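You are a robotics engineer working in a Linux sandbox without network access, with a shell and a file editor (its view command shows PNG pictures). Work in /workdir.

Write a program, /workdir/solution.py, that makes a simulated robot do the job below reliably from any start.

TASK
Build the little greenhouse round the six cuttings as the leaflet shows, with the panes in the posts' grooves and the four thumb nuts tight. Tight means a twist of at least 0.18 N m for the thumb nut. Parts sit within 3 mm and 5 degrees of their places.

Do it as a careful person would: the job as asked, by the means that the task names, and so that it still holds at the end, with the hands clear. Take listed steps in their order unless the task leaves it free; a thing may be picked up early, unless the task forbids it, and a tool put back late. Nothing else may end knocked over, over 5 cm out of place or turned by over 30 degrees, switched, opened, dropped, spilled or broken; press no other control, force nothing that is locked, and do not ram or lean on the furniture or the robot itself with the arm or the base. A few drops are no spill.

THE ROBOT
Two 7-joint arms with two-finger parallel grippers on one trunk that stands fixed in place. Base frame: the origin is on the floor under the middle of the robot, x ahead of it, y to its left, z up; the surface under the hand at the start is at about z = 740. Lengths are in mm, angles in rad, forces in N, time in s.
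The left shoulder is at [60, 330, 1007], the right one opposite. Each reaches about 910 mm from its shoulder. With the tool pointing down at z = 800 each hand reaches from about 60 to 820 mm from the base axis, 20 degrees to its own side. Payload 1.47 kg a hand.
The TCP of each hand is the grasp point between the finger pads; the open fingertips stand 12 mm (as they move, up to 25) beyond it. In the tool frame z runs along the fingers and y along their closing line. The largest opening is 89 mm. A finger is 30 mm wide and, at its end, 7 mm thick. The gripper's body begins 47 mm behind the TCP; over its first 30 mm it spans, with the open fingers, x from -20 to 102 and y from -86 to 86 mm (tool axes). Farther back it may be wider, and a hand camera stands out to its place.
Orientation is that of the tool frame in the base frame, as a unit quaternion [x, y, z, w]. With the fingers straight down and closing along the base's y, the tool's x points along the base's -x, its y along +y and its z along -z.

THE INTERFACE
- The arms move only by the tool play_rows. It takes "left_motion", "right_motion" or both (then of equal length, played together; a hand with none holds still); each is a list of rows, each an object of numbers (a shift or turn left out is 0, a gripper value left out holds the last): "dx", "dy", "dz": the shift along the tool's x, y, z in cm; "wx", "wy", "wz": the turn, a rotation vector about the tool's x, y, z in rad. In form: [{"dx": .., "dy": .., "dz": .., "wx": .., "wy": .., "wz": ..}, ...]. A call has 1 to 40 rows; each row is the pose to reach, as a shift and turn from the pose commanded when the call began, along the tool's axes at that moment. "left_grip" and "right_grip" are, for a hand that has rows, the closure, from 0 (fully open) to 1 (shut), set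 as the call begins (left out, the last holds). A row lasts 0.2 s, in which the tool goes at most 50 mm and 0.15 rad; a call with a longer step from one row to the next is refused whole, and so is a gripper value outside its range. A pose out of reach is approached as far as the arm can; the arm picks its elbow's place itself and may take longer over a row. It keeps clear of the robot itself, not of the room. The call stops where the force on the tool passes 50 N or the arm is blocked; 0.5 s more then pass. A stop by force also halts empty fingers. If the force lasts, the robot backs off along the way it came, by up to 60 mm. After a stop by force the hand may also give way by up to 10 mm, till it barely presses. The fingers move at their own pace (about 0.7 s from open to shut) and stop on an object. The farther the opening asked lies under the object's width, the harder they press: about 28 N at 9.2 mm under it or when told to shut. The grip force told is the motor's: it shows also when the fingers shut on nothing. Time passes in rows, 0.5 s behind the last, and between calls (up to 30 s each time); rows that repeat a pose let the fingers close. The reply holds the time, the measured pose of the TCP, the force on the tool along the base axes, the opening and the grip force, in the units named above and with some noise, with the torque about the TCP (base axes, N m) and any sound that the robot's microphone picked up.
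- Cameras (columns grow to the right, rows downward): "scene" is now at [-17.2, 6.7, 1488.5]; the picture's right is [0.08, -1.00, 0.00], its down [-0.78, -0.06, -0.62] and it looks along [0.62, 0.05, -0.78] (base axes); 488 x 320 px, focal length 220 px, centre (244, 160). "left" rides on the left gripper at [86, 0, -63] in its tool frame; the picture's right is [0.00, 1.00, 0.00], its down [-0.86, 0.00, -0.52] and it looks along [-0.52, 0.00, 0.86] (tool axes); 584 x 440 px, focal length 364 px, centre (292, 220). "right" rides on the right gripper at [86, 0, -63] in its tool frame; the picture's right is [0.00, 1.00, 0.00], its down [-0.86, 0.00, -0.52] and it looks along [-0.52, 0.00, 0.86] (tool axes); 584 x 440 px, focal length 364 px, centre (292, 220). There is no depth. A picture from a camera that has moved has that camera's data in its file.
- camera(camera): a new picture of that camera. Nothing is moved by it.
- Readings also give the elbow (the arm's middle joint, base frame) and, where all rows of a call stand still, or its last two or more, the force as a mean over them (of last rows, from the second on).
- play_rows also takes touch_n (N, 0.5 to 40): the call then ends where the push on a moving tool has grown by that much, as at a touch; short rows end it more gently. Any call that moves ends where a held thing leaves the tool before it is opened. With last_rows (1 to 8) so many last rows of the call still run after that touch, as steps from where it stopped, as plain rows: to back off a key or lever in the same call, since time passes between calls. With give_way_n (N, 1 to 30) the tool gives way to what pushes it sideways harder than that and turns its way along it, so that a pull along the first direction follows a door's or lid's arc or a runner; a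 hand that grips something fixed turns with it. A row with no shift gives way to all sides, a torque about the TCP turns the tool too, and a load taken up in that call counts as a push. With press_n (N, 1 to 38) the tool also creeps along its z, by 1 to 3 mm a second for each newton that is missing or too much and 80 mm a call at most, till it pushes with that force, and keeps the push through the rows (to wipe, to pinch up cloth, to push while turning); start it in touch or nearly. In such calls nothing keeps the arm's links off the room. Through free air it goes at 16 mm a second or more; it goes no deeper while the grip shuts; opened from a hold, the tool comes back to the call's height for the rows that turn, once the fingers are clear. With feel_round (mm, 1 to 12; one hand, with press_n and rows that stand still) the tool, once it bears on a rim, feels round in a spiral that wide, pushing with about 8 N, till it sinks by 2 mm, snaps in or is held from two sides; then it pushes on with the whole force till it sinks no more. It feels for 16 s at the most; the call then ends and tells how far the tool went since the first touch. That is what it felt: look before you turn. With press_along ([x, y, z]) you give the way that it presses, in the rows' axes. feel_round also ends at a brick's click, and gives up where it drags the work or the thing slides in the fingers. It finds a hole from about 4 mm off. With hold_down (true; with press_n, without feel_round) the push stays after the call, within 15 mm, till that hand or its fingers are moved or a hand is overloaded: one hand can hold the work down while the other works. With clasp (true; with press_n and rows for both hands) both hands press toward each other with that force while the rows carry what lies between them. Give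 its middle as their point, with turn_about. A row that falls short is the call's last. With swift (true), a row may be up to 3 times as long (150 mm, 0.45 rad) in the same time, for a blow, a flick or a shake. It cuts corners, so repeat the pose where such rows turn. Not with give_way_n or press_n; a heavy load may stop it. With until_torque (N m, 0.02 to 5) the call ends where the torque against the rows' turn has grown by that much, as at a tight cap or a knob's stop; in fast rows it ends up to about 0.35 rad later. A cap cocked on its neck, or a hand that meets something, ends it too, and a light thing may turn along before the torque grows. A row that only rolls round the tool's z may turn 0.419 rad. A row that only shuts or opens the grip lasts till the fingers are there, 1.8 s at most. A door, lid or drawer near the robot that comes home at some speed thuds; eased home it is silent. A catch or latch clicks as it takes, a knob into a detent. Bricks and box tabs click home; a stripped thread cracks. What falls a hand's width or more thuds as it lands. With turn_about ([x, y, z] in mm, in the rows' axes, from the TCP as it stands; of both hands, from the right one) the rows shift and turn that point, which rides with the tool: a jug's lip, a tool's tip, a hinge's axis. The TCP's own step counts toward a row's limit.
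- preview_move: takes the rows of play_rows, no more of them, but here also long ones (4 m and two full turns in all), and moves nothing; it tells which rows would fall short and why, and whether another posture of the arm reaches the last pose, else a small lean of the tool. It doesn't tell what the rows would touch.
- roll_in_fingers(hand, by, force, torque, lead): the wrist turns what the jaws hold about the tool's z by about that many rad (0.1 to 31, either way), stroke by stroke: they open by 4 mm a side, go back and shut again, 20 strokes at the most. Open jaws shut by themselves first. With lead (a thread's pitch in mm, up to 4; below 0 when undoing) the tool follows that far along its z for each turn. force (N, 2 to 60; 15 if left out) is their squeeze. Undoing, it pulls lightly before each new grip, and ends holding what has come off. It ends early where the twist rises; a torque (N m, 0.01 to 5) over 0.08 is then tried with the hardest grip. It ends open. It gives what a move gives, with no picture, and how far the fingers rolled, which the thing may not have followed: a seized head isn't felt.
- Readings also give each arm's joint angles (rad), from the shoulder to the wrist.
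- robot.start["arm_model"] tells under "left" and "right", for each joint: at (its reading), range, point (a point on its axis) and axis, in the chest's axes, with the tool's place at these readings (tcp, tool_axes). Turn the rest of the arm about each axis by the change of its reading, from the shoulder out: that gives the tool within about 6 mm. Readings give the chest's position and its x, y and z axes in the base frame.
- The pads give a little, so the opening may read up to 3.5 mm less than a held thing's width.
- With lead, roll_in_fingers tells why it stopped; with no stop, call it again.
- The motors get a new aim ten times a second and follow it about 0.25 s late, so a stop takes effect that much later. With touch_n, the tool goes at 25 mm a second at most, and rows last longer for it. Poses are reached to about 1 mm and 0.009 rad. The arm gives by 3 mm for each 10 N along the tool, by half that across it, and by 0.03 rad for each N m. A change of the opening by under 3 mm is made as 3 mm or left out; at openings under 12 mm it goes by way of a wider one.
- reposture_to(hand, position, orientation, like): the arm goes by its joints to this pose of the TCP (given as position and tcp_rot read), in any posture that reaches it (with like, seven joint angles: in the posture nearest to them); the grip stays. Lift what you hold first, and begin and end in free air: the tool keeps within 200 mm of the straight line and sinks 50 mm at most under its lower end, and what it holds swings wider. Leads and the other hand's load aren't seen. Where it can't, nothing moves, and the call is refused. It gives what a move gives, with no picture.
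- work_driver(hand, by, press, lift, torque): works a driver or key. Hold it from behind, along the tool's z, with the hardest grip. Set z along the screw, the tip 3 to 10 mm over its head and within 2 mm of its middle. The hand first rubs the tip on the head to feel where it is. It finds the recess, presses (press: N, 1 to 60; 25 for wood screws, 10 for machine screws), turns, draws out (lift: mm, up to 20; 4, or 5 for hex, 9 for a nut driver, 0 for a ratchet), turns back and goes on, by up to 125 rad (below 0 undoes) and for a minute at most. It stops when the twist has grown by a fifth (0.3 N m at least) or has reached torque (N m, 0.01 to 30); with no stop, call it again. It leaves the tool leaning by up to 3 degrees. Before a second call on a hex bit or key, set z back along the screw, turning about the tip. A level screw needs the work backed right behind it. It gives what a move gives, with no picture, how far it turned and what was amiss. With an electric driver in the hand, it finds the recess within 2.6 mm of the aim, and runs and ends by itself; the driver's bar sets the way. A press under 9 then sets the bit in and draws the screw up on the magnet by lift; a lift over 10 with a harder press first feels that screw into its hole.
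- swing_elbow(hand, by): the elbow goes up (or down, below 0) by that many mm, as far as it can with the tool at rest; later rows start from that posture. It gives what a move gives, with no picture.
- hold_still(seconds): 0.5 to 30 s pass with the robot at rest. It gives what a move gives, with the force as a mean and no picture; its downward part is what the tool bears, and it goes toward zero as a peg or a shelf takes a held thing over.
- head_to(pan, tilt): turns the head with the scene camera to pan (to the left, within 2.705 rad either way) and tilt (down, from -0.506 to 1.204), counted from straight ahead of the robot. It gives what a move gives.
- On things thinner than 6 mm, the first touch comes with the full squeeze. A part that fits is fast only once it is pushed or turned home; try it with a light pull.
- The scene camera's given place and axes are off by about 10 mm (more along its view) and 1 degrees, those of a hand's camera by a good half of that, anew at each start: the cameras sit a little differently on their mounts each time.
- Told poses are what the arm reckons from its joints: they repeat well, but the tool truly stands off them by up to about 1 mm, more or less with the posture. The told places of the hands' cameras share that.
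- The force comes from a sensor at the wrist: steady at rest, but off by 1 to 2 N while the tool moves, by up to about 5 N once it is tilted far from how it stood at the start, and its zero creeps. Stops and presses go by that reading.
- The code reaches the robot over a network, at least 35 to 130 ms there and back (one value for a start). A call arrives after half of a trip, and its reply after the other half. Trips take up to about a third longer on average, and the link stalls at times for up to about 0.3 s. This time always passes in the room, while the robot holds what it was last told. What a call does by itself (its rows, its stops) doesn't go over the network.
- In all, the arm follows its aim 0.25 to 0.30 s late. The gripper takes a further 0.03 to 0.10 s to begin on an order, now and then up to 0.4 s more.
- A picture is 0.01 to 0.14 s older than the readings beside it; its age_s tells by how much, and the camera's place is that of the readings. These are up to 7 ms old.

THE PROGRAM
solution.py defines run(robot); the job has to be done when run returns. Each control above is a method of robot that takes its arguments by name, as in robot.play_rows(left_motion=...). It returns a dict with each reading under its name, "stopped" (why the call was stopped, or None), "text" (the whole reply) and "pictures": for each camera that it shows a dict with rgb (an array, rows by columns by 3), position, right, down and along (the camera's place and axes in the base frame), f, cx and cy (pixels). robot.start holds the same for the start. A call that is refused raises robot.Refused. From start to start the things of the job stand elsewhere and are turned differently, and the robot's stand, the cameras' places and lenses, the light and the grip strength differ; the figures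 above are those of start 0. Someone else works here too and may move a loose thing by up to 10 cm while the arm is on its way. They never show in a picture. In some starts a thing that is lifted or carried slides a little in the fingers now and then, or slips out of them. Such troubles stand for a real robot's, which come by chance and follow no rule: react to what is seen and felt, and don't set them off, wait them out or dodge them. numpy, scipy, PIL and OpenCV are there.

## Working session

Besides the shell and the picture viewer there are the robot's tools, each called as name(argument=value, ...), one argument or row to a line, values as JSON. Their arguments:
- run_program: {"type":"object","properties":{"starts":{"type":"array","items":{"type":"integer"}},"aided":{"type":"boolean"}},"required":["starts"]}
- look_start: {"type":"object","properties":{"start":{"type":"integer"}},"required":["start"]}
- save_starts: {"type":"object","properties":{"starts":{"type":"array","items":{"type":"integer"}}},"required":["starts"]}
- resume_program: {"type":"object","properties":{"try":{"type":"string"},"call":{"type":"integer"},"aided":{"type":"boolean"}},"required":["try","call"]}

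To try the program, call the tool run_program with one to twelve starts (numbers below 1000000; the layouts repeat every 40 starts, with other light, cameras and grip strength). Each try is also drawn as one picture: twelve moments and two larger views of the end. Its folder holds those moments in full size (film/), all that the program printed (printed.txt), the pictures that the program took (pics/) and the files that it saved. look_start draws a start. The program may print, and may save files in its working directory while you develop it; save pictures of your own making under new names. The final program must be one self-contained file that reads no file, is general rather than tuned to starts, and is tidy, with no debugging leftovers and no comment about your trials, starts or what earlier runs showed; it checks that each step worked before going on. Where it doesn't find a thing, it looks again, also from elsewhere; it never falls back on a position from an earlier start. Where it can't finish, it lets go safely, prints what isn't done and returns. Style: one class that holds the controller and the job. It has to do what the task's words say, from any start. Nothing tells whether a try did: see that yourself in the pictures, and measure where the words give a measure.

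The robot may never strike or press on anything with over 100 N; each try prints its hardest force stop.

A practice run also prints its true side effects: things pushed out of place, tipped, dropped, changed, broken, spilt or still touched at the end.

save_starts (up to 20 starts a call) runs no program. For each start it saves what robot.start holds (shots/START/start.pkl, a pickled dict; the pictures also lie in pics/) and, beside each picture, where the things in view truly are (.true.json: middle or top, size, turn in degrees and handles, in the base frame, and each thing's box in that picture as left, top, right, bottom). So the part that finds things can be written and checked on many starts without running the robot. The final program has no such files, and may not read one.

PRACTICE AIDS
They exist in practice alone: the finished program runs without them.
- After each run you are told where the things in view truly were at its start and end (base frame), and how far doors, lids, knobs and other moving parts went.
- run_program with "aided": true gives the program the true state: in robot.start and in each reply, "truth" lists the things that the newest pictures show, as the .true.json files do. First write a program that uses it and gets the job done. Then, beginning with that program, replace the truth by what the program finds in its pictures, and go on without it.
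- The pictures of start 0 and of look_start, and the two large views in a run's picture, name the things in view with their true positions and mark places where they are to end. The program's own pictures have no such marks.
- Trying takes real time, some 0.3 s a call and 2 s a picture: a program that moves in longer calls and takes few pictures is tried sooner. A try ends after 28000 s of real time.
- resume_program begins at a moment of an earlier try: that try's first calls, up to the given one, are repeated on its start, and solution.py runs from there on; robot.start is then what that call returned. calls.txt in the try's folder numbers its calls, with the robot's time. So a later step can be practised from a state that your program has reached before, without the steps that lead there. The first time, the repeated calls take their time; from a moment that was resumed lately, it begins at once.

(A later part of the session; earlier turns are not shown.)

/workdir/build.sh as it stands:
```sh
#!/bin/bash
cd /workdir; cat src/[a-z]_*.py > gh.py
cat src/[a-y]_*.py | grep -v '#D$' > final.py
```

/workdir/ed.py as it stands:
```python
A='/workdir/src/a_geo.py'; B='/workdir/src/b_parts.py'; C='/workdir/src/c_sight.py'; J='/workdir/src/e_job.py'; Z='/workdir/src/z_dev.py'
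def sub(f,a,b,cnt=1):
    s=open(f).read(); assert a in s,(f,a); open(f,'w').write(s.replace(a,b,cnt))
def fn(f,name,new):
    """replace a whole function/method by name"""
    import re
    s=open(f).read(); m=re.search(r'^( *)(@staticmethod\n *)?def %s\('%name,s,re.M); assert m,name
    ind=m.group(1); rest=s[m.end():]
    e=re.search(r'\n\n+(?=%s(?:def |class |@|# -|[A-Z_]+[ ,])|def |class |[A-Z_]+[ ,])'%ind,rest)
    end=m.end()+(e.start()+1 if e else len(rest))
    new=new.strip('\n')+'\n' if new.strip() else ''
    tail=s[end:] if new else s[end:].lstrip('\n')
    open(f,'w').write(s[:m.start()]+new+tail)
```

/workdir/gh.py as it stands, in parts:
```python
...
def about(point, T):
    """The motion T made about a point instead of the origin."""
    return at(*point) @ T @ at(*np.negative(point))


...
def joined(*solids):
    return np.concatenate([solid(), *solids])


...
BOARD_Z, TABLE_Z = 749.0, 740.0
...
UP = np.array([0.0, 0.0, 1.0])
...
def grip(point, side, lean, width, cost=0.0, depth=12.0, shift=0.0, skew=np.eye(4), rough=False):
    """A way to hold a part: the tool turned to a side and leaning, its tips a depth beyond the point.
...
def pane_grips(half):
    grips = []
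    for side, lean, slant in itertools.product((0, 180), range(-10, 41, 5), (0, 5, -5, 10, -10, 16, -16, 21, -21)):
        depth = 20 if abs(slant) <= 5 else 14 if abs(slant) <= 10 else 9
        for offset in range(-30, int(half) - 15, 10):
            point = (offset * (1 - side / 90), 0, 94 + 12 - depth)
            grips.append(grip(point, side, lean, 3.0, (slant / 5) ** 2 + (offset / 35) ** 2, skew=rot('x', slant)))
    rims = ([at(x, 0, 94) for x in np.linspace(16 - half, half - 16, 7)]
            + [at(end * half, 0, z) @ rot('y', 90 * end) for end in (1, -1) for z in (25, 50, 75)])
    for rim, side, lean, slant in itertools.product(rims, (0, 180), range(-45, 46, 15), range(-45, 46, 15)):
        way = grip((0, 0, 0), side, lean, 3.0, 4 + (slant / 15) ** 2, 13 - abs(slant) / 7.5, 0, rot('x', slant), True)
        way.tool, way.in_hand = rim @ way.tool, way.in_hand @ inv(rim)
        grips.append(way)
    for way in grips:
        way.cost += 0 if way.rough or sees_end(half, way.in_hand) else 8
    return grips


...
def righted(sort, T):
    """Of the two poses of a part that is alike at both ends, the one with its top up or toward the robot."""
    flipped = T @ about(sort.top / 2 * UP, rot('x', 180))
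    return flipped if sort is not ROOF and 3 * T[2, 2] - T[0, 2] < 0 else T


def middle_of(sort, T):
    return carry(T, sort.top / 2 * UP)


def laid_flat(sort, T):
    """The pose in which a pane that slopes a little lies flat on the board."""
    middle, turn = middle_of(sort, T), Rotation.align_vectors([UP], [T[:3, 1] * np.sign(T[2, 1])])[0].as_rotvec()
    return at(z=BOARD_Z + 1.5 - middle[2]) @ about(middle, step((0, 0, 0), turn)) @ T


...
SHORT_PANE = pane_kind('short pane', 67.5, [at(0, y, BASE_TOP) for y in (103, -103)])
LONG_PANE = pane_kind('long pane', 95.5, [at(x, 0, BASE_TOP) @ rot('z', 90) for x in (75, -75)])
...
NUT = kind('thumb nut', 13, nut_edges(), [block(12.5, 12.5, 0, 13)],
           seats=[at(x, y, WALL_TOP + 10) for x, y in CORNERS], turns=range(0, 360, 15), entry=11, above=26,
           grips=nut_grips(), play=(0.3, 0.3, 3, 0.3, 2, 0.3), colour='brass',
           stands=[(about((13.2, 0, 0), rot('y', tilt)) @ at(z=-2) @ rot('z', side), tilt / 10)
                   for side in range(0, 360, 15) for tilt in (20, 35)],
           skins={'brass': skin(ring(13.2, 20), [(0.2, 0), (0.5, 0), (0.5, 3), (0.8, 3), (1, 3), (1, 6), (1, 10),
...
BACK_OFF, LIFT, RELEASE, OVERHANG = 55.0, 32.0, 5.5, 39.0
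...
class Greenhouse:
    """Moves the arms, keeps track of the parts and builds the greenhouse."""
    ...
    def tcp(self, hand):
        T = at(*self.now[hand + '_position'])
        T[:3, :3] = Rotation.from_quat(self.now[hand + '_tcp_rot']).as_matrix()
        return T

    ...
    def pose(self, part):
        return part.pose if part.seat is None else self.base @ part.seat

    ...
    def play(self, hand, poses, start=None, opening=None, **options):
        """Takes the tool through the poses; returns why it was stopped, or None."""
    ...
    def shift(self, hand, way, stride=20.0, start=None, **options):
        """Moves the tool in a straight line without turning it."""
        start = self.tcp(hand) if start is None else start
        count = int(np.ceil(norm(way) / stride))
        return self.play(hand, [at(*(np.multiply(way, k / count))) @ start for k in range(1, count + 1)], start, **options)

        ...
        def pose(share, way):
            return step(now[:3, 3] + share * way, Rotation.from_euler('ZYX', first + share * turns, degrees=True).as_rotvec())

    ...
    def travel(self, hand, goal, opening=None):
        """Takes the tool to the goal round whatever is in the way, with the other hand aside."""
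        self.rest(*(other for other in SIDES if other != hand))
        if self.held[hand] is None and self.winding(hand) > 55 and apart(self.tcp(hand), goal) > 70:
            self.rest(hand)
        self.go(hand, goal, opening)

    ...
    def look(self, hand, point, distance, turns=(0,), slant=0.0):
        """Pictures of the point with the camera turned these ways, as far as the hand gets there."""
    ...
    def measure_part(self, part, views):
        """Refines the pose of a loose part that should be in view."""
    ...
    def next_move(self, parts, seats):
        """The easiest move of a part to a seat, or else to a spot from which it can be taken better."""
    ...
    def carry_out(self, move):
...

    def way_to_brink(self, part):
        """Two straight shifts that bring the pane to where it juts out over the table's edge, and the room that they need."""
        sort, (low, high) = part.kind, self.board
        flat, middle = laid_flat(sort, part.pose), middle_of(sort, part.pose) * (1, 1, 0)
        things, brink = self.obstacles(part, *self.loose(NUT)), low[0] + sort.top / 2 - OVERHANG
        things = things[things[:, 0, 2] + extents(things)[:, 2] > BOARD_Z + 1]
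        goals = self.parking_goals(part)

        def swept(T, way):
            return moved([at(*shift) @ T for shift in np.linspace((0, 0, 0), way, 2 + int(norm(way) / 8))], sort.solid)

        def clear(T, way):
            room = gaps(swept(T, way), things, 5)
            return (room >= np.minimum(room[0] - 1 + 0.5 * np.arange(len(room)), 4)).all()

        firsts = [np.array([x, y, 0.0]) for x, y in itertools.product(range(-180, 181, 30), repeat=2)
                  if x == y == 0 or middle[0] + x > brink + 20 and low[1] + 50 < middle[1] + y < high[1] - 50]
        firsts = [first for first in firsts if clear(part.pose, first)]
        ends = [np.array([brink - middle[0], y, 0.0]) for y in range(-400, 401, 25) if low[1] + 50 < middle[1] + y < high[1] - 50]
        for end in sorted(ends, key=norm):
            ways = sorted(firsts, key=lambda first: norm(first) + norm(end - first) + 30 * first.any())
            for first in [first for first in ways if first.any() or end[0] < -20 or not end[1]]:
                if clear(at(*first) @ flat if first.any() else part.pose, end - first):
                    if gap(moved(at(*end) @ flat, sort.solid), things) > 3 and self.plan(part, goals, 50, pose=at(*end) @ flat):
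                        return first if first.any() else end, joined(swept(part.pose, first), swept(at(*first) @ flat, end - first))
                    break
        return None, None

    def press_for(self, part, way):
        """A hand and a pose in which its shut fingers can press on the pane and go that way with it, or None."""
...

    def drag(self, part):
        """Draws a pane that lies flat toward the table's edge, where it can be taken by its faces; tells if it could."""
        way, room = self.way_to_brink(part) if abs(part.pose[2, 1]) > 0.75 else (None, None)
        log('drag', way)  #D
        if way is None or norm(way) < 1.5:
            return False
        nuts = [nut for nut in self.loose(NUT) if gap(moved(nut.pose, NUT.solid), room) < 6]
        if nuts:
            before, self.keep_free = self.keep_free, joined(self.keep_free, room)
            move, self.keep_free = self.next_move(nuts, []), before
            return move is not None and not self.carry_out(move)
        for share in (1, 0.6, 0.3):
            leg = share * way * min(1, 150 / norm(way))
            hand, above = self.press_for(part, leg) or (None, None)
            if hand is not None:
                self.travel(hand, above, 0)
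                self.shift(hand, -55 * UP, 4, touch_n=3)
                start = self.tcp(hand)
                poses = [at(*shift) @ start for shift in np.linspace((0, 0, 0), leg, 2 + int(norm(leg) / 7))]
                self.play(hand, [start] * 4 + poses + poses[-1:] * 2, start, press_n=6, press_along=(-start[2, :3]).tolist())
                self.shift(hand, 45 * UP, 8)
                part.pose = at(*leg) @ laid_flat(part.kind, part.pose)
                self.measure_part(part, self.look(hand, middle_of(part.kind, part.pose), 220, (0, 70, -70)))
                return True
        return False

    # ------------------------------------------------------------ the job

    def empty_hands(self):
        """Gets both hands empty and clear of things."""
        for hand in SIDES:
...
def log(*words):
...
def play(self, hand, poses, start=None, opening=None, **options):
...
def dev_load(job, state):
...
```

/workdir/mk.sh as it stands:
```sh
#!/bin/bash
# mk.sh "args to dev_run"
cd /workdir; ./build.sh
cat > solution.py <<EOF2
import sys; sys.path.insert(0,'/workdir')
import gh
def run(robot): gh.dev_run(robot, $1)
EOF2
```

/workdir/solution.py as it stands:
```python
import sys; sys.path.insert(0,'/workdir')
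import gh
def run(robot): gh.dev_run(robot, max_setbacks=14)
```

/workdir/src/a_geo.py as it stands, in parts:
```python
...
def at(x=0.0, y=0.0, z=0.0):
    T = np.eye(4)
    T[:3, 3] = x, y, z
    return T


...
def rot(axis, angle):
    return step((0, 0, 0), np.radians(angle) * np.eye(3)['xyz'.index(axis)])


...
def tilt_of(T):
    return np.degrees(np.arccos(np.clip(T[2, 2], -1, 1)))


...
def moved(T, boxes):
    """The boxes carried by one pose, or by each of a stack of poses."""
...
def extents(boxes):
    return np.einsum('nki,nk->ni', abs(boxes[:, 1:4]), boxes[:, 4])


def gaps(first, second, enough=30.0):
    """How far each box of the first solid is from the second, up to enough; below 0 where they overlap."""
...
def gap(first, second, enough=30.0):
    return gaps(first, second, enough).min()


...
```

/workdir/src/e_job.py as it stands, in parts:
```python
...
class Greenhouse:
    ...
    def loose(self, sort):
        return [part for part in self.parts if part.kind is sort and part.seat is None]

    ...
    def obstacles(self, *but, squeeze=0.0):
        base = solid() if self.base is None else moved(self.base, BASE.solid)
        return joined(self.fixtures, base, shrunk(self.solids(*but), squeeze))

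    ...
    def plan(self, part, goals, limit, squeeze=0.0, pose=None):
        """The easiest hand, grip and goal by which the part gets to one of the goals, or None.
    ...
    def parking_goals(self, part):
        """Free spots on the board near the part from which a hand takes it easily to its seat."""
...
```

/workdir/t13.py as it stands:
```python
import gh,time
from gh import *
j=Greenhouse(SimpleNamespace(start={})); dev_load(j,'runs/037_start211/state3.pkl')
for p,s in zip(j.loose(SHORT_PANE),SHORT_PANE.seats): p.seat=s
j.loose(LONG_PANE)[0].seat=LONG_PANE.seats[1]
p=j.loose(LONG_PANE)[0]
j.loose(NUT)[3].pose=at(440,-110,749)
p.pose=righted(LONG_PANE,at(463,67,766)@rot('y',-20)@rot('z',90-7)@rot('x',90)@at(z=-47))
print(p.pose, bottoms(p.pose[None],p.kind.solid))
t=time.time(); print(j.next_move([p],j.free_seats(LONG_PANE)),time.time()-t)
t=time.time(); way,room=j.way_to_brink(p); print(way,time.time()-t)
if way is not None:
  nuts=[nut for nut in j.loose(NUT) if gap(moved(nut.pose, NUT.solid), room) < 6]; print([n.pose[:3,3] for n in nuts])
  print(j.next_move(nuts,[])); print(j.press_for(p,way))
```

```bash
cd /workdir && cat >> t13.py <<'E'
part=p; self=j; sort=p.kind; low,high=j.board
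p.pose=righted(LONG_PANE,at(463,67,766)@rot('y',-15)@rot('z',90-7)@rot('x',90)@at(z=-47))
flat, middle = laid_flat(sort, part.pose), middle_of(sort, part.pose) * (1, 1, 0)
things, brink = self.obstacles(part, *self.loose(NUT)), low[0] + sort.top / 2 - OVERHANG
things = things[things[:, 0, 2] + extents(things)[:, 2] > BOARD_Z + 1]
goals = self.parking_goals(part); print(len(goals))
for y in range(-200,201,50):
    end=np.array([brink-middle[0],y,0]); 
    sw=moved([at(*shift) @ p.pose for shift in np.linspace((0, 0, 0), end, 2 + int(norm(end) / 8))], sort.solid)
    m=self.plan(part, goals, 50, pose=at(*end) @ flat)
    print(end, gaps(sw,things,5)[:8], gap(moved(at(*end) @ flat, sort.solid), things), m and (m.cost,m.hand,m.way.lean,tilt_of(m.goal.pose)))
E
python3 t13.py; grep -n "def strain" -A22 src/a_geo.py;  grep -n "def arm_state" -A32 src/a_geo.py; grep -n "def gripper" -B12 -A16 src/a_geo.py
```

```text
[[  0.11  -0.34   0.93 419.16]
 [  0.99   0.    -0.12  72.73]
 [  0.04   0.94   0.34 750.04]
 [  0.     0.     0.     1.  ]] [744.65]
None 1.1860380172729492
None 14.000587224960327
56
[ -45.47 -200.      0.  ] [0.25 4.5  4.97 5.   5.   5.   5.   5.  ] 28.28558866144479 (np.float64(15.899036040743278), 'right', -15, np.float64(0.0))
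[ -45.47 -150.      0.  ] [0.25 4.65 5.   5.   5.   5.   5.   5.  ] 28.365347129154344 (np.float64(15.11673353347343), 'right', 0, np.float64(0.0))
[ -45.47 -100.      0.  ] [0.25 4.91 5.   5.   5.   5.   5.   5.  ] 28.445105596863897 (np.float64(15.03375335849017), 'right', 0, np.float64(0.0))
[-45.47 -50.     0.  ] [0.25 5.   5.   5.   5.   5.   5.   5.  ] 28.52486406457342 (np.float64(15.006176814183792), 'right', 0, np.float64(0.0))
[-45.47   0.     0.  ] [0.25 1.29 5.   5.   5.   5.   5.  ] 28.604622532282974 (np.float64(14.983465539101529), 'right', 0, np.float64(0.0))
[-45.47  50.     0.  ] [ 0.25 -1.22  3.84  5.    5.    5.    5.    5.  ] 30.0 (np.float64(14.965219594124644), 'right', 0, np.float64(0.0))
[-45.47 100.     0.  ] [ 0.25 -3.03  0.23  3.49  5.    5.    5.    5.  ] 30.0 (np.float64(14.950971377867761), 'right', 0, np.float64(0.0))
[-45.47 150.     0.  ] [ 0.25 -4.   -1.71  0.57  3.41  5.    5.    5.  ] 30.0 (np.float64(14.940249864369456), 'right', 0, np.float64(0.0))
[-45.47 200.     0.  ] [ 0.25 -4.52 -2.76 -1.    1.42  4.06  5.    5.  ] 30.0 (np.float64(14.958661389835918), 'right', 0, np.float64(0.0))
204:def strain(hand, poses):
205-    """How awkward each pose is for the arm; infinite at or near a joint's limit."""
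206-    spare, bend, roll = arm_state(hand, poses)
207-    within = (spare > 5) & (spare < 450) & (bend > 22) & (bend < 158) & (abs(roll) < 145)
208-    lean = np.degrees(np.arccos(np.clip(-np.reshape(poses, (-1, 16))[:, 10], -1, 1)))
209-    cramped = np.maximum(0, np.maximum(35 - spare, (spare - 340) / 2))
210-    return np.where(within, (cramped / 30) ** 2 + (roll / 120) ** 4 + (lean / 25) ** 2, np.inf)
211-
212-
213-def reaches(hand, poses):
214-    return bool(np.isfinite(strain(hand, poses)).all())
215-
216-
217-def glide(hand, A, B, stride, turn, roll):
218-    """Poses from A to B: straight, and turning the way round that keeps the wrist in its range."""
219-    swings, headings = [], []
220-    for T, near in ((A, roll), (B, None)):
221-        swing, heading = swing_twist(T @ DOWN)
222-        near = arm_state(hand, T)[2][0] if near is None else near
223-        near += bearing(T[:3, 3] - SHOULDERS[hand])
224-        swings.append(swing)
225-        headings.append(near + wrap(heading - near))
226-    angle = np.hypot(np.degrees(norm(swings[1] - swings[0])), headings[1] - headings[0])
182:def arm_state(hand, poses):
183-    """Spare reach, wrist bend (below 0 if flipped) and wrist roll of an arm with its elbow up."""
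184-    poses = np.reshape(poses, (-1, 4, 4))
185-    z = poses[:, :3, 2]
186-    flange = poses[:, :3, 3] - WRIST_TO_TCP * z - SHOULDERS[hand]
187-    outward = unit(flange - dot(flange, z)[:, None] * z)
188-    spare = UPPER_ARM + FOREARM - norm(flange - WRIST_OFFSET * outward, axis=1)
189-    for _ in range(3):
190-        wrist = flange - WRIST_OFFSET * outward
191-        span, line = norm(wrist, axis=1, keepdims=True), unit(wrist)
192-        up = unit([0, 0, 1] - line[:, 2:] * line)
193-        cosine = (FOREARM ** 2 + span ** 2 - UPPER_ARM ** 2) / (2 * FOREARM * span)
194-        dip = np.arccos(np.clip(cosine, -1, 1)) + FOREARM_KINK
195-        forearm = line * np.cos(dip) - up * np.sin(dip)
196-        outward = unit(forearm - dot(forearm, z)[:, None] * z)
197-    inside = -up * np.cos(dip) - line * np.sin(dip)
198-    bend = np.degrees(np.arccos(dot(forearm, z)))
199-    bend[dot(inside, z) < -0.25 * np.sin(np.radians(bend))] *= -1
200-    roll = np.degrees(np.arctan2(dot(np.cross(poses[:, :3, 0], outward), z), dot(poses[:, :3, 0], outward)))
201-    return spare, bend, roll
202-
203-
204-def strain(hand, poses):
205-    """How awkward each pose is for the arm; infinite at or near a joint's limit."""
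206-    spare, bend, roll = arm_state(hand, poses)
207-    within = (spare > 5) & (spare < 450) & (bend > 22) & (bend < 158) & (abs(roll) < 145)
208-    lean = np.degrees(np.arccos(np.clip(-np.reshape(poses, (-1, 16))[:, 10], -1, 1)))
209-    cramped = np.maximum(0, np.maximum(35 - spare, (spare - 340) / 2))
210-    return np.where(within, (cramped / 30) ** 2 + (roll / 120) ** 4 + (lean / 25) ** 2, np.inf)
211-
212-
213-def reaches(hand, poses):
214-    return bool(np.isfinite(strain(hand, poses)).all())
163-def fingertip(opening):
164-    """How far the fingers end beyond the TCP."""
165-    return np.interp(opening, [0, 13, 27, 45, 67, OPEN], [24.5, 25.3, 25.0, 23.6, 19.7, 12.3])
166-
167-
168-def fingers(opening):
169-    tip, y = fingertip(opening), opening / 2
170-    marks, thick = np.maximum(tip - np.array([0, 13.5, 42, 51, 55, 61, 67, 80]), -50), (7, 12.5, 15.5, 19, 25, 32, 42)
171-    return solid(*[(-15, 15, side * y, side * (y + thick[k]), marks[k + 1], marks[k])
172-                   for side in (1, -1) for k in range(7)])
173-
174-
175:def gripper(opening):
176-    return joined(fingers(opening), solid(
177-        block(16, 58 + 28 * opening / OPEN, -115, -47), block(27, 52, -80, -47),
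178-        block(37, 52, -150, -80), block(50, 54, -290, -150),
179-        (-60, -30, -20, 20, -120, -80), (73, 105, -17, 17, -90, -48), (30, 90, -12, 12, -150, -85)))
180-
181-
182-def arm_state(hand, poses):
183-    """Spare reach, wrist bend (below 0 if flipped) and wrist roll of an arm with its elbow up."""
184-    poses = np.reshape(poses, (-1, 4, 4))
185-    z = poses[:, :3, 2]
186-    flange = poses[:, :3, 3] - WRIST_TO_TCP * z - SHOULDERS[hand]
187-    outward = unit(flange - dot(flange, z)[:, None] * z)
188-    spare = UPPER_ARM + FOREARM - norm(flange - WRIST_OFFSET * outward, axis=1)
189-    for _ in range(3):
190-        wrist = flange - WRIST_OFFSET * outward
191-        span, line = norm(wrist, axis=1, keepdims=True), unit(wrist)
```

```bash
cd /workdir && python3 - <<'E'
from ed import *
fn(J,'way_to_brink','''    def way_to_brink(self, part, give):
        """The first of two straight shifts that bring the pane to jut out over the table's edge, and the room for both.

        The pane may brush past things by the give, and is to come off the nuts that it lies on.
        """
        sort, (low, high) = part.kind, self.board
        flat, middle = laid_flat(sort, part.pose), middle_of(sort, part.pose) * (1, 1, 0)
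        things, brink = self.obstacles(part, *self.loose(NUT)), low[0] + sort.top / 2 - OVERHANG
        things = things[things[:, 0, 2] + extents(things)[:, 2] > BOARD_Z + 1]
        goals, nuts = self.parking_goals(part), joined(*[moved(nut.pose, NUT.solid) for nut in self.loose(NUT)])

        def swept(T, way):
            return moved([at(*shift) @ T for shift in np.linspace((0, 0, 0), way, 2 + int(norm(way) / 8))], sort.solid)

        def clear(T, way):
            room = gaps(swept(T, way), things, 5)
            return (room >= np.minimum(room[0] - 1 + 0.5 * np.arange(len(room)), 4) - give).all()

        firsts = [np.array([x, y, 0.0]) for x, y in itertools.product(range(-180, 181, 30), repeat=2)
                  if x == y == 0 or middle[0] + x > brink + 20 and low[1] + 50 < middle[1] + y < high[1] - 50]
        firsts = [first for first in firsts if clear(part.pose, first)]
        ends = [np.array([brink - middle[0], y, 0.0]) for y in range(-400, 401, 25)
                if low[1] + 50 < middle[1] + y < high[1] - 50]
        for end in sorted(ends, key=lambda end: norm(end) + 150 * (gap(moved(at(*end) @ flat, sort.solid), nuts) < 3)):
            there = at(*end) @ flat
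            ways = sorted(firsts, key=lambda first: norm(first) + norm(end - first) + 30 * first.any())
            for first in [first for first in ways if first.any() or end[0] < -20 or not end[1]]:
                if clear(at(*first) @ flat if first.any() else part.pose, end - first):
                    if gap(moved(there, sort.solid), things) > 3 and self.plan(part, goals, 50, pose=there):
                        room = joined(swept(part.pose, first), swept(at(*first) @ flat, end - first))
                        return first if first.any() else end, room
                    break
        return None
''')
fn(J,'drag','''    def drag(self, part):
        """Draws a pane that lies flat toward the table's edge, where it can be taken by its faces; tells if it could."""
        found = abs(part.pose[2, 1]) > 0.7 and (self.way_to_brink(part, 0) or self.way_to_brink(part, 6))
        log('drag', found and found[0])  #D
        if not found or norm(found[0]) < 1.5:
            return False
        way, room = found
        nuts = [nut for nut in self.loose(NUT) if gap(moved(nut.pose, NUT.solid), room) < 6]
        before, self.keep_free = self.keep_free, joined(self.keep_free, room)
        move, self.keep_free = self.next_move(nuts, []), before
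        if move is not None:
            self.carry_out(move)
            return True
        for share in (1, 0.6, 0.3):
            leg = share * way * min(1, 150 / norm(way))
            hand, above = self.press_for(part, leg) or (None, None)
            if hand is not None:
                self.travel(hand, above, 0)
                self.shift(hand, -(55 + above[2, 3] - BOARD_Z - 70).clip(55, 90) * UP, 4, touch_n=3)
                start = self.tcp(hand)
                poses = [at(*shift) @ start for shift in np.linspace((0, 0, 0), leg, 2 + int(norm(leg) / 7))]
                self.play(hand, [start] * 4 + poses + poses[-1:] * 2, start, press_n=6, press_along=(-start[2, :3]).tolist())
                self.shift(hand, 45 * UP, 8)
                part.pose = at(*leg) @ laid_flat(part.kind, part.pose)
                for nut in nuts:
                    nut.lost = self.upset = True
                self.measure_part(part, self.look(hand, middle_of(part.kind, part.pose), 220, (0, 70, -70)))
                return True
        return False
''')
sub(J,"self.shift(hand, -(55 + above[2, 3] - BOARD_Z - 70).clip(55, 90) * UP, 4, touch_n=3)","self.shift(hand, -60 * UP, 4, touch_n=3)")
E
./build.sh; cat > t13.py <<'E'
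import gh,time
from gh import *
j=Greenhouse(SimpleNamespace(start={})); dev_load(j,'runs/037_start211/state3.pkl')
for p,s in zip(j.loose(SHORT_PANE),SHORT_PANE.seats): p.seat=s
j.loose(LONG_PANE)[0].seat=LONG_PANE.seats[1]
p=j.loose(LONG_PANE)[0]
j.loose(NUT)[3].pose=at(440,-110,749)
for tl in (15,20):
  p.pose=righted(LONG_PANE,at(463,67,766)@rot('y',-tl)@rot('z',90-7)@rot('x',90)@at(z=-47))
  for give in (0,6):
    t=time.time(); f=j.way_to_brink(p,give); print(tl,give,f and f[0],time.time()-t, f and j.press_for(p,f[0]))
E
python3 t13.py
```

```text
15 0 [-45.47   0.     0.  ] 0.3647148609161377 ('right', array([[  0.91,   0.  ,   0.41, 467.81],
       [  0.  ,  -1.  ,   0.  ,  64.81],
       [  0.41,   0.  ,  -0.91, 843.58],
       [  0.  ,   0.  ,   0.  ,   1.  ]]))
15 6 [-45.47   0.     0.  ] 0.31571173667907715 ('right', array([[  0.91,   0.  ,   0.41, 467.81],
       [  0.  ,  -1.  ,   0.  ,  64.81],
       [  0.41,   0.  ,  -0.91, 843.58],
       [  0.  ,   0.  ,   0.  ,   1.  ]]))
20 0 None 14.206870794296265 None
20 6 None 24.706227779388428 None
```

```bash
cd /workdir && python3 - <<'E'
from ed import *
sub(B,'''    for rim, side, lean, slant in itertools.product(rims, (0, 180), range(-45, 46, 15), range(-45, 46, 15)):
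        way = grip((0, 0, 0), side, lean, 3.0, 4 + (slant / 15) ** 2, 13 - abs(slant) / 7.5, 0, rot('x', slant), True)
        way.tool, way.in_hand = rim @ way.tool, way.in_hand @ inv(rim)
''','''    for rim, flip, side, lean, slant in itertools.product(rims, (0, 180), (0, 180), *[range(-45, 46, 15)] * 2):
        way = grip((0, 0, 0), side, lean, 3.0, 4 + (slant / 15) ** 2, 13 - abs(slant) / 7.5, 0, rot('x', slant), True)
        way.tool, way.in_hand = about(47 * UP, rot('x', flip)) @ rim @ way.tool, way.in_hand @ inv(rim)
''')
sub(J,'''        goals, nuts = self.parking_goals(part), joined(*[moved(nut.pose, NUT.solid) for nut in self.loose(NUT)])
''','''        goals, nuts = self.parking_goals(part), [moved(nut.pose, NUT.solid) for nut in self.loose(NUT)]
        nuts = joined(*[nut for nut in nuts if gap(moved(flat, sort.solid), nut) < 0])
''')
E
./build.sh; python3 t13.py; ./mk.sh "max_setbacks=40,drop={'cutting':.15,'post':.3,'short pane':.4,'long pane':.4,'roof':.6,'thumb nut':.2}"
```

```text
15 0 [ -45.47 -125.      0.  ] 0.6666510105133057 ('left', array([[  0.79,   0.5 ,   0.35, 469.48],
       [  0.46,  -0.87,   0.2 ,  58.58],
       [  0.41,   0.  ,  -0.91, 843.58],
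       [  0.  ,   0.  ,   0.  ,   1.  ]]))
15 6 [ -45.47 -125.      0.  ] 0.5908727645874023 ('left', array([[  0.79,   0.5 ,   0.35, 469.48],
       [  0.46,  -0.87,   0.2 ,  58.58],
       [  0.41,   0.  ,  -0.91, 843.58],
       [  0.  ,   0.  ,   0.  ,   1.  ]]))
20 0 [ -45.47 -125.      0.  ] 0.5301921367645264 ('left', array([[  0.79,   0.5 ,   0.35, 469.01],
       [  0.46,  -0.87,   0.2 ,  58.58],
       [  0.41,   0.  ,  -0.91, 845.07],
       [  0.  ,   0.  ,   0.  ,   1.  ]]))
20 6 [ -45.47 -125.      0.  ] 0.5361416339874268 ('left', array([[  0.79,   0.5 ,   0.35, 469.01],
       [  0.46,  -0.87,   0.2 ,  58.58],
       [  0.41,   0.  ,  -0.91, 845.07],
       [  0.  ,   0.  ,   0.  ,   1.  ]]))
```

run_program(
  starts=[249,252,254,255],
  aided=true,
)

```text
start 249: the program ran to its end; ended at 953 s after 543 calls; force stops 0; side effects: none; picture: runs/045_start249/film.png
truly, at the start (base frame, mm): cocoon cutting middle [541.0, -280.0, 791.0], turned -23.0 degrees; cocoon cutting middle [636.0, -414.0, 791.0], turned 91.0 degrees; cocoon cutting middle [563.0, -473.0, 791.0], turned -29.0 degrees; cocoon cutting middle [627.0, -220.0, 791.0], turned -19.0 degrees; cocoon cutting middle [722.0, -201.0, 791.0], turned 112.0 degrees; cocoon cutting middle [667.0, -513.0, 785.0], turned -35.0 degrees; corner post middle [580.0, 370.0, 799.0], turned 0.0 degrees; corner post middle [580.0, 308.0, 799.0], turned -180.0 degrees; corner post middle [580.0, 246.0, 799.0], turned -90.0 degrees; corner post middle [580.0, 184.0, 799.0], turned 90.0 degrees; long pane middle [835.0, -335.0, 796.0], turned -90.0 degrees; long pane middle [790.0, -335.0, 796.0], turned -90.0 degrees; short pane middle [745.0, -335.0, 796.0], turned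 -90.0 degrees; short pane middle [700.0, -335.0, 796.0], turned -90.0 degrees; greenhouse roof middle [722.0, 280.0, 765.0], turned -90.0 degrees; thumb nut middle [528.0, 149.0, 755.0], turned 163.0 degrees
truly, at the end (base frame, mm): cocoon cutting middle [586.0, -34.0, 805.0], turned -1.0 degrees; cocoon cutting middle [585.0, 25.0, 805.0], turned 179.0 degrees; cocoon cutting middle [648.0, -35.0, 805.0], turned 0.0 degrees; cocoon cutting middle [648.0, -92.0, 805.0], turned -1.0 degrees; cocoon cutting middle [648.0, 25.0, 805.0], turned -90.0 degrees; cocoon cutting middle [586.0, -91.0, 805.0], turned -1.0 degrees; corner post middle [690.0, 127.0, 778.0], turned -31.0 degrees; corner post middle [693.0, 68.0, 816.0], turned 179.0 degrees; corner post middle [543.0, 70.0, 816.0], turned -91.0 degrees; corner post middle [541.0, -136.0, 816.0], turned -1.0 degrees; long pane middle [835.0, -335.0, 796.0], turned -90.0 degrees; long pane middle [790.0, -335.0, 796.0], turned -90.0 degrees; short pane middle [745.0, -335.0, 796.0], turned -90.0 degrees; short pane middle [700.0, -335.0, 796.0], turned -90.0 degrees; greenhouse roof middle [722.0, 280.0, 765.0], turned -90.0 degrees; thumb nut middle [528.0, 149.0, 755.0], turned 163.0 degrees
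Setback: a post was dropped
Setback: a post was not found
Setback: no hand can take the next part
Setback: no hand can take the next part
FAILED RuntimeError('too many: no hand can take the next part')
calls 543

start 252: the program ran to its end; ended at 1746 s after 982 calls; force stops 0; side effects: none; picture: runs/045_start252/film.png
truly, at the start (base frame, mm): cocoon cutting middle [729.0, -219.0, 791.0], turned 166.0 degrees; cocoon cutting middle [741.0, -456.0, 791.0], turned -123.0 degrees; cocoon cutting middle [530.0, -461.0, 791.0], turned 177.0 degrees; cocoon cutting middle [584.0, -265.0, 791.0], turned -31.0 degrees; cocoon cutting middle [651.0, -379.0, 791.0], turned -128.0 degrees; cocoon cutting middle [634.0, -482.0, 791.0], turned -151.0 degrees; corner post middle [580.0, 370.0, 799.0], turned 0.0 degrees; corner post middle [580.0, 308.0, 799.0], turned -180.0 degrees; corner post middle [580.0, 246.0, 799.0], turned -90.0 degrees; corner post middle [580.0, 184.0, 799.0], turned 90.0 degrees; long pane middle [835.0, -335.0, 796.0], turned -90.0 degrees; long pane middle [790.0, -335.0, 796.0], turned -90.0 degrees; short pane middle [745.0, -335.0, 796.0], turned -90.0 degrees; short pane middle [700.0, -335.0, 796.0], turned -90.0 degrees; greenhouse roof middle [763.0, 331.0, 765.0], turned -32.0 degrees; thumb nut middle [502.0, 245.0, 750.0], turned -106.0 degrees
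truly, at the end (base frame, mm): cocoon cutting middle [579.0, -93.0, 805.0], turned 179.0 degrees; cocoon cutting middle [642.0, -94.0, 805.0], turned 90.0 degrees; cocoon cutting middle [578.0, 23.0, 805.0], turned -90.0 degrees; cocoon cutting middle [580.0, -34.0, 805.0], turned 0.0 degrees; cocoon cutting middle [642.0, 23.0, 805.0], turned 0.0 degrees; cocoon cutting middle [642.0, -35.0, 805.0], turned 178.0 degrees; corner post middle [685.0, -139.0, 816.0], turned 90.0 degrees; corner post middle [686.0, 67.0, 816.0], turned 180.0 degrees; corner post middle [536.0, 69.0, 816.0], turned -90.0 degrees; corner post middle [534.0, -138.0, 816.0], turned -2.0 degrees; long pane middle [835.0, -330.0, 776.0], turned -89.0 degrees; long pane middle [535.0, -33.0, 818.0], turned 89.0 degrees; short pane middle [612.0, 67.0, 818.0], turned 179.0 degrees; short pane middle [610.0, -139.0, 818.0], turned 0.0 degrees; greenhouse roof middle [763.0, 331.0, 765.0], turned -32.0 degrees; thumb nut middle [502.0, 245.0, 750.0], turned -106.0 degrees
Setback: a thumb nut was dropped
Setback: a cutting is not where it was
Setback: a cutting was dropped
Setback: a post was dropped
Setback: a short pane slipped out
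Setback: a long pane was dropped
Setback: a long pane was dropped
Setback: a long pane was not found
Setback: a long pane was not found
FAILED RuntimeError('too many: a long pane was not found')
calls 982

start 254: the program ran to its end; ended at 1270 s after 655 calls; force stops 0; side effects: none; picture: runs/045_start254/film.png
truly, at the start (base frame, mm): cocoon cutting middle [365.0, 12.0, 791.0], turned 95.0 degrees; cocoon cutting middle [482.0, -414.0, 791.0], turned 71.0 degrees; cocoon cutting middle [553.0, -531.0, 791.0], turned -176.0 degrees; cocoon cutting middle [739.0, -411.0, 791.0], turned -37.0 degrees; cocoon cutting middle [480.0, -493.0, 791.0], turned 41.0 degrees; cocoon cutting middle [382.0, -504.0, 791.0], turned 26.0 degrees; corner post middle [430.0, 320.0, 799.0], turned 0.0 degrees; corner post middle [430.0, 258.0, 799.0], turned -180.0 degrees; corner post middle [430.0, 196.0, 799.0], turned -90.0 degrees; corner post middle [430.0, 134.0, 799.0], turned 90.0 degrees; long pane middle [685.0, -385.0, 796.0], turned -90.0 degrees; long pane middle [640.0, -385.0, 796.0], turned -90.0 degrees; short pane middle [595.0, -385.0, 796.0], turned -90.0 degrees; short pane middle [550.0, -385.0, 796.0], turned -90.0 degrees; greenhouse roof middle [595.0, 215.0, 765.0], turned -90.0 degrees; thumb nut middle [353.0, -227.0, 751.0], turned 29.0 degrees
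truly, at the end (base frame, mm): cocoon cutting middle [598.0, -86.0, 805.0], turned -180.0 degrees; cocoon cutting middle [535.0, -84.0, 805.0], turned -90.0 degrees; cocoon cutting middle [533.0, -27.0, 805.0], turned -90.0 degrees; cocoon cutting middle [598.0, -143.0, 805.0], turned 90.0 degrees; cocoon cutting middle [596.0, -27.0, 805.0], turned -180.0 degrees; cocoon cutting middle [534.0, -143.0, 805.0], turned 90.0 degrees; corner post middle [490.0, 17.0, 816.0], turned -90.0 degrees; corner post middle [640.0, 18.0, 816.0], turned -180.0 degrees; corner post middle [641.0, -188.0, 816.0], turned 90.0 degrees; corner post middle [491.0, -189.0, 816.0], turned 0.0 degrees; long pane middle [685.0, -385.0, 796.0], turned -90.0 degrees; long pane middle [641.0, -398.0, 796.0], turned -90.0 degrees; short pane middle [584.0, -257.0, 761.0], turned 2.0 degrees; short pane middle [565.0, -188.0, 818.0], turned 0.0 degrees; greenhouse roof middle [595.0, 215.0, 765.0], turned -90.0 degrees; thumb nut middle [353.0, -227.0, 751.0], turned 29.0 degrees
Setback: a cutting was dropped
Setback: a post was dropped
Setback: a post was dropped
Setback: a short pane was dropped
Setback: a short pane was dropped
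Setback: a short pane was dropped
Setback: the left hand did not arrive (out of reach)
Setback: the left hand did not arrive (out of reach)
Setback: the left hand did not arrive (out of reach)
Setback: the left hand did not arrive (out of reach)
Setback: the left hand did not arrive (out of reach)
Setback: the left hand did not arrive (out of reach)
Setback: the left hand did not arrive (out of reach)
Setback: the left hand did not arrive (out of reach)
FAILED Setback('the left hand did not arrive (out of reach)')
calls 655

start 255: the program ran to its end; ended at 1417 s after 809 calls; force stops 0; side effects: none; picture: runs/045_start255/film.png
truly, at the start (base frame, mm): cocoon cutting middle [579.0, -271.0, 791.0], turned 171.0 degrees; cocoon cutting middle [828.0, -241.0, 791.0], turned -164.0 degrees; cocoon cutting middle [494.0, -241.0, 791.0], turned 126.0 degrees; cocoon cutting middle [579.0, -172.0, 791.0], turned 117.0 degrees; cocoon cutting middle [653.0, -356.0, 782.0], turned -173.0 degrees; cocoon cutting middle [531.0, 39.0, 791.0], turned 85.0 degrees; corner post middle [530.0, 520.0, 799.0], turned 0.0 degrees; corner post middle [530.0, 458.0, 799.0], turned -180.0 degrees; corner post middle [530.0, 396.0, 799.0], turned -90.0 degrees; corner post middle [530.0, 334.0, 799.0], turned 90.0 degrees; long pane middle [785.0, -185.0, 796.0], turned -90.0 degrees; long pane middle [740.0, -185.0, 796.0], turned -90.0 degrees; short pane middle [695.0, -185.0, 796.0], turned -90.0 degrees; short pane middle [650.0, -185.0, 796.0], turned -90.0 degrees; greenhouse roof middle [695.0, 415.0, 765.0], turned -90.0 degrees; thumb nut middle [453.0, 114.0, 751.0], turned 87.0 degrees
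truly, at the end (base frame, mm): cocoon cutting middle [616.0, 173.0, 805.0], turned -90.0 degrees; cocoon cutting middle [617.0, 116.0, 805.0], turned 90.0 degrees; cocoon cutting middle [618.0, 58.0, 805.0], turned 90.0 degrees; cocoon cutting middle [555.0, 58.0, 805.0], turned 180.0 degrees; cocoon cutting middle [555.0, 174.0, 805.0], turned -90.0 degrees; cocoon cutting middle [553.0, 114.0, 805.0], turned 90.0 degrees; corner post middle [511.0, 12.0, 816.0], turned 0.0 degrees; corner post middle [661.0, 218.0, 816.0], turned -180.0 degrees; corner post middle [510.0, 218.0, 816.0], turned -90.0 degrees; corner post middle [661.0, 12.0, 816.0], turned 90.0 degrees; long pane middle [786.0, -185.0, 796.0], turned -90.0 degrees; long pane middle [472.0, 434.0, 750.0], turned 98.0 degrees; short pane middle [586.0, 218.0, 818.0], turned -180.0 degrees; greenhouse roof middle [695.0, 415.0, 765.0], turned -90.0 degrees; thumb nut middle [486.0, -158.0, 755.0], turned -67.0 degrees; thumb nut middle [480.0, 294.0, 755.0], turned -108.0 degrees
Setback: a cutting was dropped
Setback: a cutting was dropped
Setback: a thumb nut was dropped
Setback: a long pane was dropped
Setback: a long pane was dropped
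Setback: a long pane was dropped
Setback: the right hand did not arrive (out of reach)
Setback: the right hand did not arrive (out of reach)
Setback: the right hand did not arrive (out of reach)
Setback: the right hand did not arrive (out of reach)
Setback: the right hand did not arrive (out of reach)
Setback: the right hand did not arrive (out of reach)
Setback: the right hand did not arrive (out of reach)
Setback: the right hand did not arrive (out of reach)
FAILED Setback('the right hand did not arrive (out of reach)')
calls 809
```

```bash
cd /workdir; for s in 249 252 254 255; do echo == $s; grep -E "SETBACK|SLIP|DROP|TRUE|drag|short  |  short |stop | add .*True|park" runs/045_start$s/log.txt | awk '$1>75' | cut -c1-200 | uniq -f2 | head -48; done
```

```text
== 249
92 187s  parked 0.40
95 190s move thumb nut right park 0 lean 0 9.38 2.00 [-209.03 76.29 -2.66] 43.81 [-163.44 -182.32 0.]
109 216s  parked -1.10
229 405s move cutting right park 0 lean -10 2.06 0.00 [59.15 -467.3 -2.64] 19.99 [-4.6 -407.46 1.13]
242 425s  parked -0.56
275 477s DROP post [39.97 222.19 27.65] 0.00
275 477s SETBACK a post was dropped
282 490s TRUE [([657.0, 189.0, 809.0], 1.0, 0)]
484 836s SETBACK a post was not found
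537 928s  add post True [100.15 202.31 24.31] 83.26 err [1. 0.1 0.2] yaw -0 tilt 83/83
537 928s SETBACK no hand can take the next part
== 252
77 158s  add thumb nut True [-209.4 279.67 -2.27] 43.71 err [-0.2 -0. 1.4] yaw 0 tilt 44/43
77 158s move thumb nut right park 0 lean 0 3.00 1.00 [-177.44 -85.49 -0.02] 0.01 [-179.89 -317.32 0.]
92 186s DROP thumb nut [-109.16 -167.74 65.18] 0.11
92 186s SETBACK a thumb nut was dropped
98 194s TRUE []
112 227s  add thumb nut True [-108.52 -167.82 0.33] 0.02 err far
125 251s SETBACK a cutting is not where it was
129 257s TRUE [([560.0, -342.0, 791.0], -38.0, 0)]
140 276s  add cutting True [-50.6 -307.25 0.76] 0.02 err [-0. -0.3 0.2] yaw 0 tilt 0/0
151 300s DROP cutting [26.23 -97.89 35.54] 0.16
151 300s SETBACK a cutting was dropped
157 308s TRUE [([636.0, -138.0, 813.0], 180.0, 0)]
179 350s  add cutting True [25.35 -102.68 23.01] 0.31 err [-0.1 0.3 0.2] yaw -1 tilt 0/0
304 551s move thumb nut left park 0 lean 5 6.71 2.50 [-83.49 144.26 0.76] 0.00 [-75.62 -211.82 0.35]
318 582s  parked 0.27
379 683s DROP post [69.26 151.34 106.04] 0.12
379 683s SETBACK a post was dropped
387 698s TRUE [([680.0, 115.0, 799.0], -175.0, 0)]
398 718s  add post True [68.92 150.42 1.] 0.15 err [-0.3 0.3 0.5] yaw 0 tilt 0/0
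519 926s  stop play_rows stopped in row 5 (right hand): the held thing left the tool; the commanded pose is now the measured one
519 927s SLIP short pane [717.97 -276.63 804.75] since 4.20 from [745.42 -335.19 749.26]
519 927s SETBACK a short pane slipped out
525 937s TRUE [([745.0, -327.0, 796.0], -90.0, 0)]
547 978s  add short pane True [134.14 -291.95 0.53] 0.00 err [0.1 -0.2 0.] yaw -0 tilt 0/0
600 1061s DROP long pane [157.91 -261.2 39.14] 3.01
600 1061s SETBACK a long pane was dropped
606 1070s TRUE [([744.0, -296.0, 784.0], -84.0, 54)]
628 1112s  add long pane True [171.18 -255.12 7.66] 54.02 err [0.5 -0.4 -0.2] yaw -0 tilt 54/54
628 1112s move long pane right park 0 lean -15 9.29 5.00 [171.18 -255.12 7.66] 54.02 [89.62 -298.81 0.47]
643 1137s  parked 25.55
647 1142s  parked 0.61
653 1153s TRUE [([700.0, -335.0, 796.0], -90.0, 0)]
675 1196s  add long pane True [89.37 -298.97 0.47] 0.00 err [0.2 0.8 0.] yaw -0 tilt 0/0
731 1288s DROP long pane [253.1 -297.69 28.64] 16.67
731 1288s SETBACK a long pane was dropped
737 1297s TRUE [([835.0, -330.0, 776.0], -89.0, 90)]
908 1610s SETBACK a long pane was not found
== 254
167 299s DROP cutting [-55.62 -191.43 50.57] 0.26
167 299s SETBACK a cutting was dropped
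173 307s TRUE [([500.0, -268.0, 791.0], 134.0, 0)]
186 331s  add cutting True [-64.86 -182.75 0.5] 0.03 err [1.1 0.8 -0.2] yaw -0 tilt 0/0
237 419s DROP post [-76.03 148.68 140.19] 0.00
237 419s SETBACK a post was dropped
244 431s TRUE [([490.0, 63.0, 799.0], -90.0, 0)]
257 454s  add post True [-76.07 147. 0.88] 0.14 err [0.3 -0.5 0.2] yaw 0 tilt 0/0
293 514s DROP post [75.16 102.84 141.5] 0.40
293 514s SETBACK a post was dropped
301 529s TRUE [([639.0, 19.0, 821.0], -170.0, 0)]
437 755s DROP short pane [29.08 -300.98 20.52] 0.34
437 755s SETBACK a short pane was dropped
443 765s TRUE [([595.0, -385.0, 796.0], -90.0, 0)]
478 836s  add short pane True [29.64 -300.36 0.74] 0.00 err [1.1 0.2 0.] yaw -0 tilt 0/0
494 860s DROP short pane [28.51 -301.9 37.37] 0.16
494 860s SETBACK a short pane was dropped
500 870s TRUE [([595.0, -386.0, 796.0], -90.0, 0)]
522 912s  add short pane True [29.49 -301.15 0.75] 0.00 err [0.9 0.3 0.] yaw -0 tilt 0/0
539 940s DROP short pane [20.18 -136.5 49.38] 0.11
539 940s SETBACK a short pane was dropped
545 948s TRUE [([584.0, -257.0, 761.0], 2.0, 90)]
567 989s  add short pane True [19.6 -218.82 12.26] 90.61 err [0.7 0.5 -1.1] yaw -0 tilt 91/90
567 989s drag [-150. -30. 0.]
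567 989s move thumb nut right park 0 lean 0 2.80 1.00 [-149.78 -185.55 1.] 0.01 [-89.89 -332.23 0.83]
583 1024s  parked 0.18
586 1027s drag [-150. -30. 0.]
586 1027s move thumb nut left park 0 lean 5 8.48 2.50 [-207.87 -142.53 -1.4] 51.21 [-179.89 12.77 0.83]
589 1044s  short [301.91 -222.57 810.09] [0.72 -0.05 -0.69] [0.01 1. -0.06] [179.53 49.21 -140.35] [36.27 12.34 -10.34] [2.1 0.5 -14.15] [55.18 28.82 24.41 113.27 -75. 55.29 -124.62] clock: 1043.5 lef
589 1044s SETBACK the left hand did not arrive (out of reach)
595 1058s drag [-150. -30. 0.]
595 1058s move thumb nut left park 0 lean 5 8.48 2.50 [-207.8 -142.56 -1.58] 51.21 [-179.83 12.74 0.65]
599 1077s  short [301.91 -222.57 810.09] [0.72 -0.05 -0.69] [0.01 1. -0.06] [179.53 49.21 -140.35] [43.55 17.96 -17.] [2.97 0.28 -17.21] [52.31 26.59 26.7 115.51 -74.6 54.49 -122.21] clock: 1076.6 lef
599 1077s SETBACK the left hand did not arrive (out of reach)
605 1092s drag [-150. -30. 0.]
605 1092s move thumb nut left park 0 lean 5 8.48 2.50 [-207.8 -142.75 -1.44] 51.21 [-179.83 12.55 0.79]
608 1109s  short [301.91 -222.57 810.09] [0.72 -0.05 -0.69] [0.01 1. -0.06] [179.53 49.21 -140.35] [42.81 14.71 -8.31] [2.47 0.87 -15.87] [51.22 28.71 28.07 114.42 -76.32 55.98 -122.5] clock: 1108.8 l
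608 1109s SETBACK the left hand did not arrive (out of reach)
614 1124s drag [-150. -30. 0.]
614 1124s move thumb nut left park 0 lean 5 8.48 2.50 [-207.73 -142.71 -1.57] 51.21 [-179.76 12.59 0.66]
617 1141s  short [301.91 -222.57 810.09] [0.72 -0.05 -0.69] [0.01 1. -0.06] [179.53 49.21 -140.35] [36.94 10.49 -12.18] [2.44 0.47 -14.09] [51.11 29.51 29.28 113.62 -76.6 56.89 -124.1] clock: 1141.2 l
617 1141s SETBACK the left hand did not arrive (out of reach)
623 1156s drag [-150. -30. 0.]
623 1156s move thumb nut left park 0 lean 5 8.48 2.50 [-207.87 -142.61 -1.65] 51.21 [-179.89 12.69 0.58]
627 1174s  short [301.91 -222.57 810.09] [0.72 -0.05 -0.69] [0.01 1. -0.06] [179.53 49.21 -140.35] [43.74 14.35 -9.92] [2.78 1.01 -16.61] [48.99 28.88 30.6 114.48 -76.49 56.78 -122.21] clock: 1174.2 l
627 1174s SETBACK the left hand did not arrive (out of reach)
633 1189s drag [-150. -30. 0.]
633 1189s move thumb nut left park 0 lean 5 8.48 2.50 [-207.72 -142.77 -1.57] 51.21 [-179.75 12.53 0.67]
== 255
86 174s  add thumb nut True [-207.38 -1.04 -1.06] 48.21 err [0.2 -0.2 1.3] yaw 0 tilt 48/46
120 217s  add cutting True [162.88 -355.8 0.32] 0.04 err [0.4 0.1 0.3] yaw -0 tilt 0/0
132 236s DROP cutting [-125.46 -29.3 35.98] 0.32
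132 236s SETBACK a cutting was dropped
138 244s TRUE [([541.0, 85.0, 791.0], 90.0, 0)]
152 272s  add cutting True [-123.78 -29.18 0.56] 0.03 err [-0.2 -0.1 1.1] yaw 0 tilt 0/0
172 298s move thumb nut right park 0 lean 0 2.39 1.00 [-132.3 -134.4 0.17] 0.01 [-147.94 -212.49 -0.15]
187 322s  parked 0.04
214 368s DROP cutting [8.49 -205.08 75.28] 0.62
214 368s SETBACK a cutting was dropped
221 382s TRUE [([593.0, -91.0, 791.0], -179.0, 0)]
237 415s  add cutting True [7.97 -205.61 -0.49] 0.07 err [0.6 -0. 0.1] yaw -0 tilt 0/0
323 552s move cutting right park 0 lean 20 11.60 4.50 [242.11 -356.56 1.22] 0.04 [-84.98 -288.23 0.9]
336 576s  parked 0.06
359 613s move thumb nut right park 0 lean 0 8.79 2.00 [-127.56 -2.66 -0.98] 48.21 [-99.23 -273.94 0.08]
376 647s  parked 0.09
379 650s move thumb nut right park 0 lean 15 8.93 3.50 [160.73 -164.01 0.14] 0.02 [-9.23 -183.94 0.08]
394 677s DROP thumb nut [67.22 -181.94 85.73] 0.56
394 677s SETBACK a thumb nut was dropped
401 690s TRUE []
414 718s  add thumb nut True [67.69 -181.55 -0.32] 0.01 err far
601 1020s DROP long pane [154.84 -300.78 13.58] 0.21
601 1020s SETBACK a long pane was dropped
608 1033s TRUE [([739.0, -184.0, 796.0], -90.0, 1)]
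633 1086s  add long pane True [155.53 -298.2 -0.62] 0.00 err [1.8 0.2 0.] yaw 0 tilt 0/1
650 1112s DROP long pane [115.57 -216.09 122.33] 1.78
650 1112s SETBACK a long pane was dropped
657 1125s TRUE [([701.0, -70.0, 812.0], -91.0, 10)]
681 1172s  add long pane True [116.22 -192.5 15.07] 10.22 err [0. 0.1 -1.1] yaw 0 tilt 10/10
681 1172s move long pane right park 0 lean -5 2.59 0.73 [116.22 -192.5 15.07] 10.22 [110.12 -299.79 -0.57]
697 1208s DROP long pane [101.74 -252.41 187.39] 11.34
697 1208s SETBACK a long pane was dropped
704 1222s TRUE [([653.0, -76.0, 762.0], 9.0, 75)]
726 1264s  add long pane True [75.81 -235.14 -0.39] 75.40 err [0.8 -0. -0.9] yaw 0 tilt 75/75
726 1264s move long pane left park 25 lean 0 31.91 8.00 [75.81 -235.14 -0.39] 75.40 [-108.61 316.21 -0.68]
744 1306s  parked 0.18
750 1316s TRUE [([505.0, 434.0, 750.0], 98.0, 90)]
774 1361s  add long pane True [-34.29 325.5 1.89] 90.66 err [-0.6 -0.5 1.] yaw -0 tilt 91/90
774 1361s drag [-35.65 0. 0.]
784 1386s move long pane right park 0 lean 0 16.50 8.00 [-66.57 325.94 1.15] 90.65 [110.14 -299.75 -0.67]
788 1397s  short [371.14 368.04 785.2] [0.87 0.11 -0.49] [-0.13 0.99 -0.01] [34.55 59.68 -24.87] [-0.86 13.44 0.86] [0.13 -0.05 -0.09] [66.81 70.07 24.52 55.41 -93.68 70.3 23.78] clock: 1397.2 left_po
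788 1397s SETBACK the right hand did not arrive (out of reach)
789 1398s  short [330. -500. 1080.] [0. 0. -1.] [1. 0. 0.] [247.06 84.07 32.2] [48.6 -868.3 283.4] [-45.54 50.25 -87.7] [66.81 70.07 24.52 55.41 -93.68 70.3 23.78] clock: 1398.1 left_position: [331.4,
790 1399s  short [330. -500. 1080.] [0. 0. -1.] [1. 0. 0.] [247.06 84.07 32.2] [48.5 -868.3 283.5] [-45.5 50.35 -87.77] [66.81 70.07 24.52 55.41 -93.68 70.3 23.78] clock: 1398.9 left_position: [331.4,
790 1399s move long pane left park 0 lean 30 18.19 5.00 [-66.57 325.94 1.15] 90.65 [110.14 -299.75 -0.67]
791 1400s  short [330. -500. 1080.] [0. 0. -1.] [1. 0. 0.] [247.06 84.07 32.2] [48.6 -868.3 283.4] [-45.5 50.35 -87.77] [66.81 70.07 24.52 55.41 -93.68 70.3 23.78] clock: 1400.0 left_position: [331.4,
791 1400s SETBACK the right hand did not arrive (out of reach)
792 1401s  short [330. -500. 1080.] [0. 0. -1.] [1. 0. 0.] [247.06 84.07 32.2] [48.5 -868.4 283.4] [-45.5 50.35 -87.77] [66.81 70.07 24.52 55.41 -93.68 70.3 23.78] clock: 1400.8 left_position: [331.4,
```

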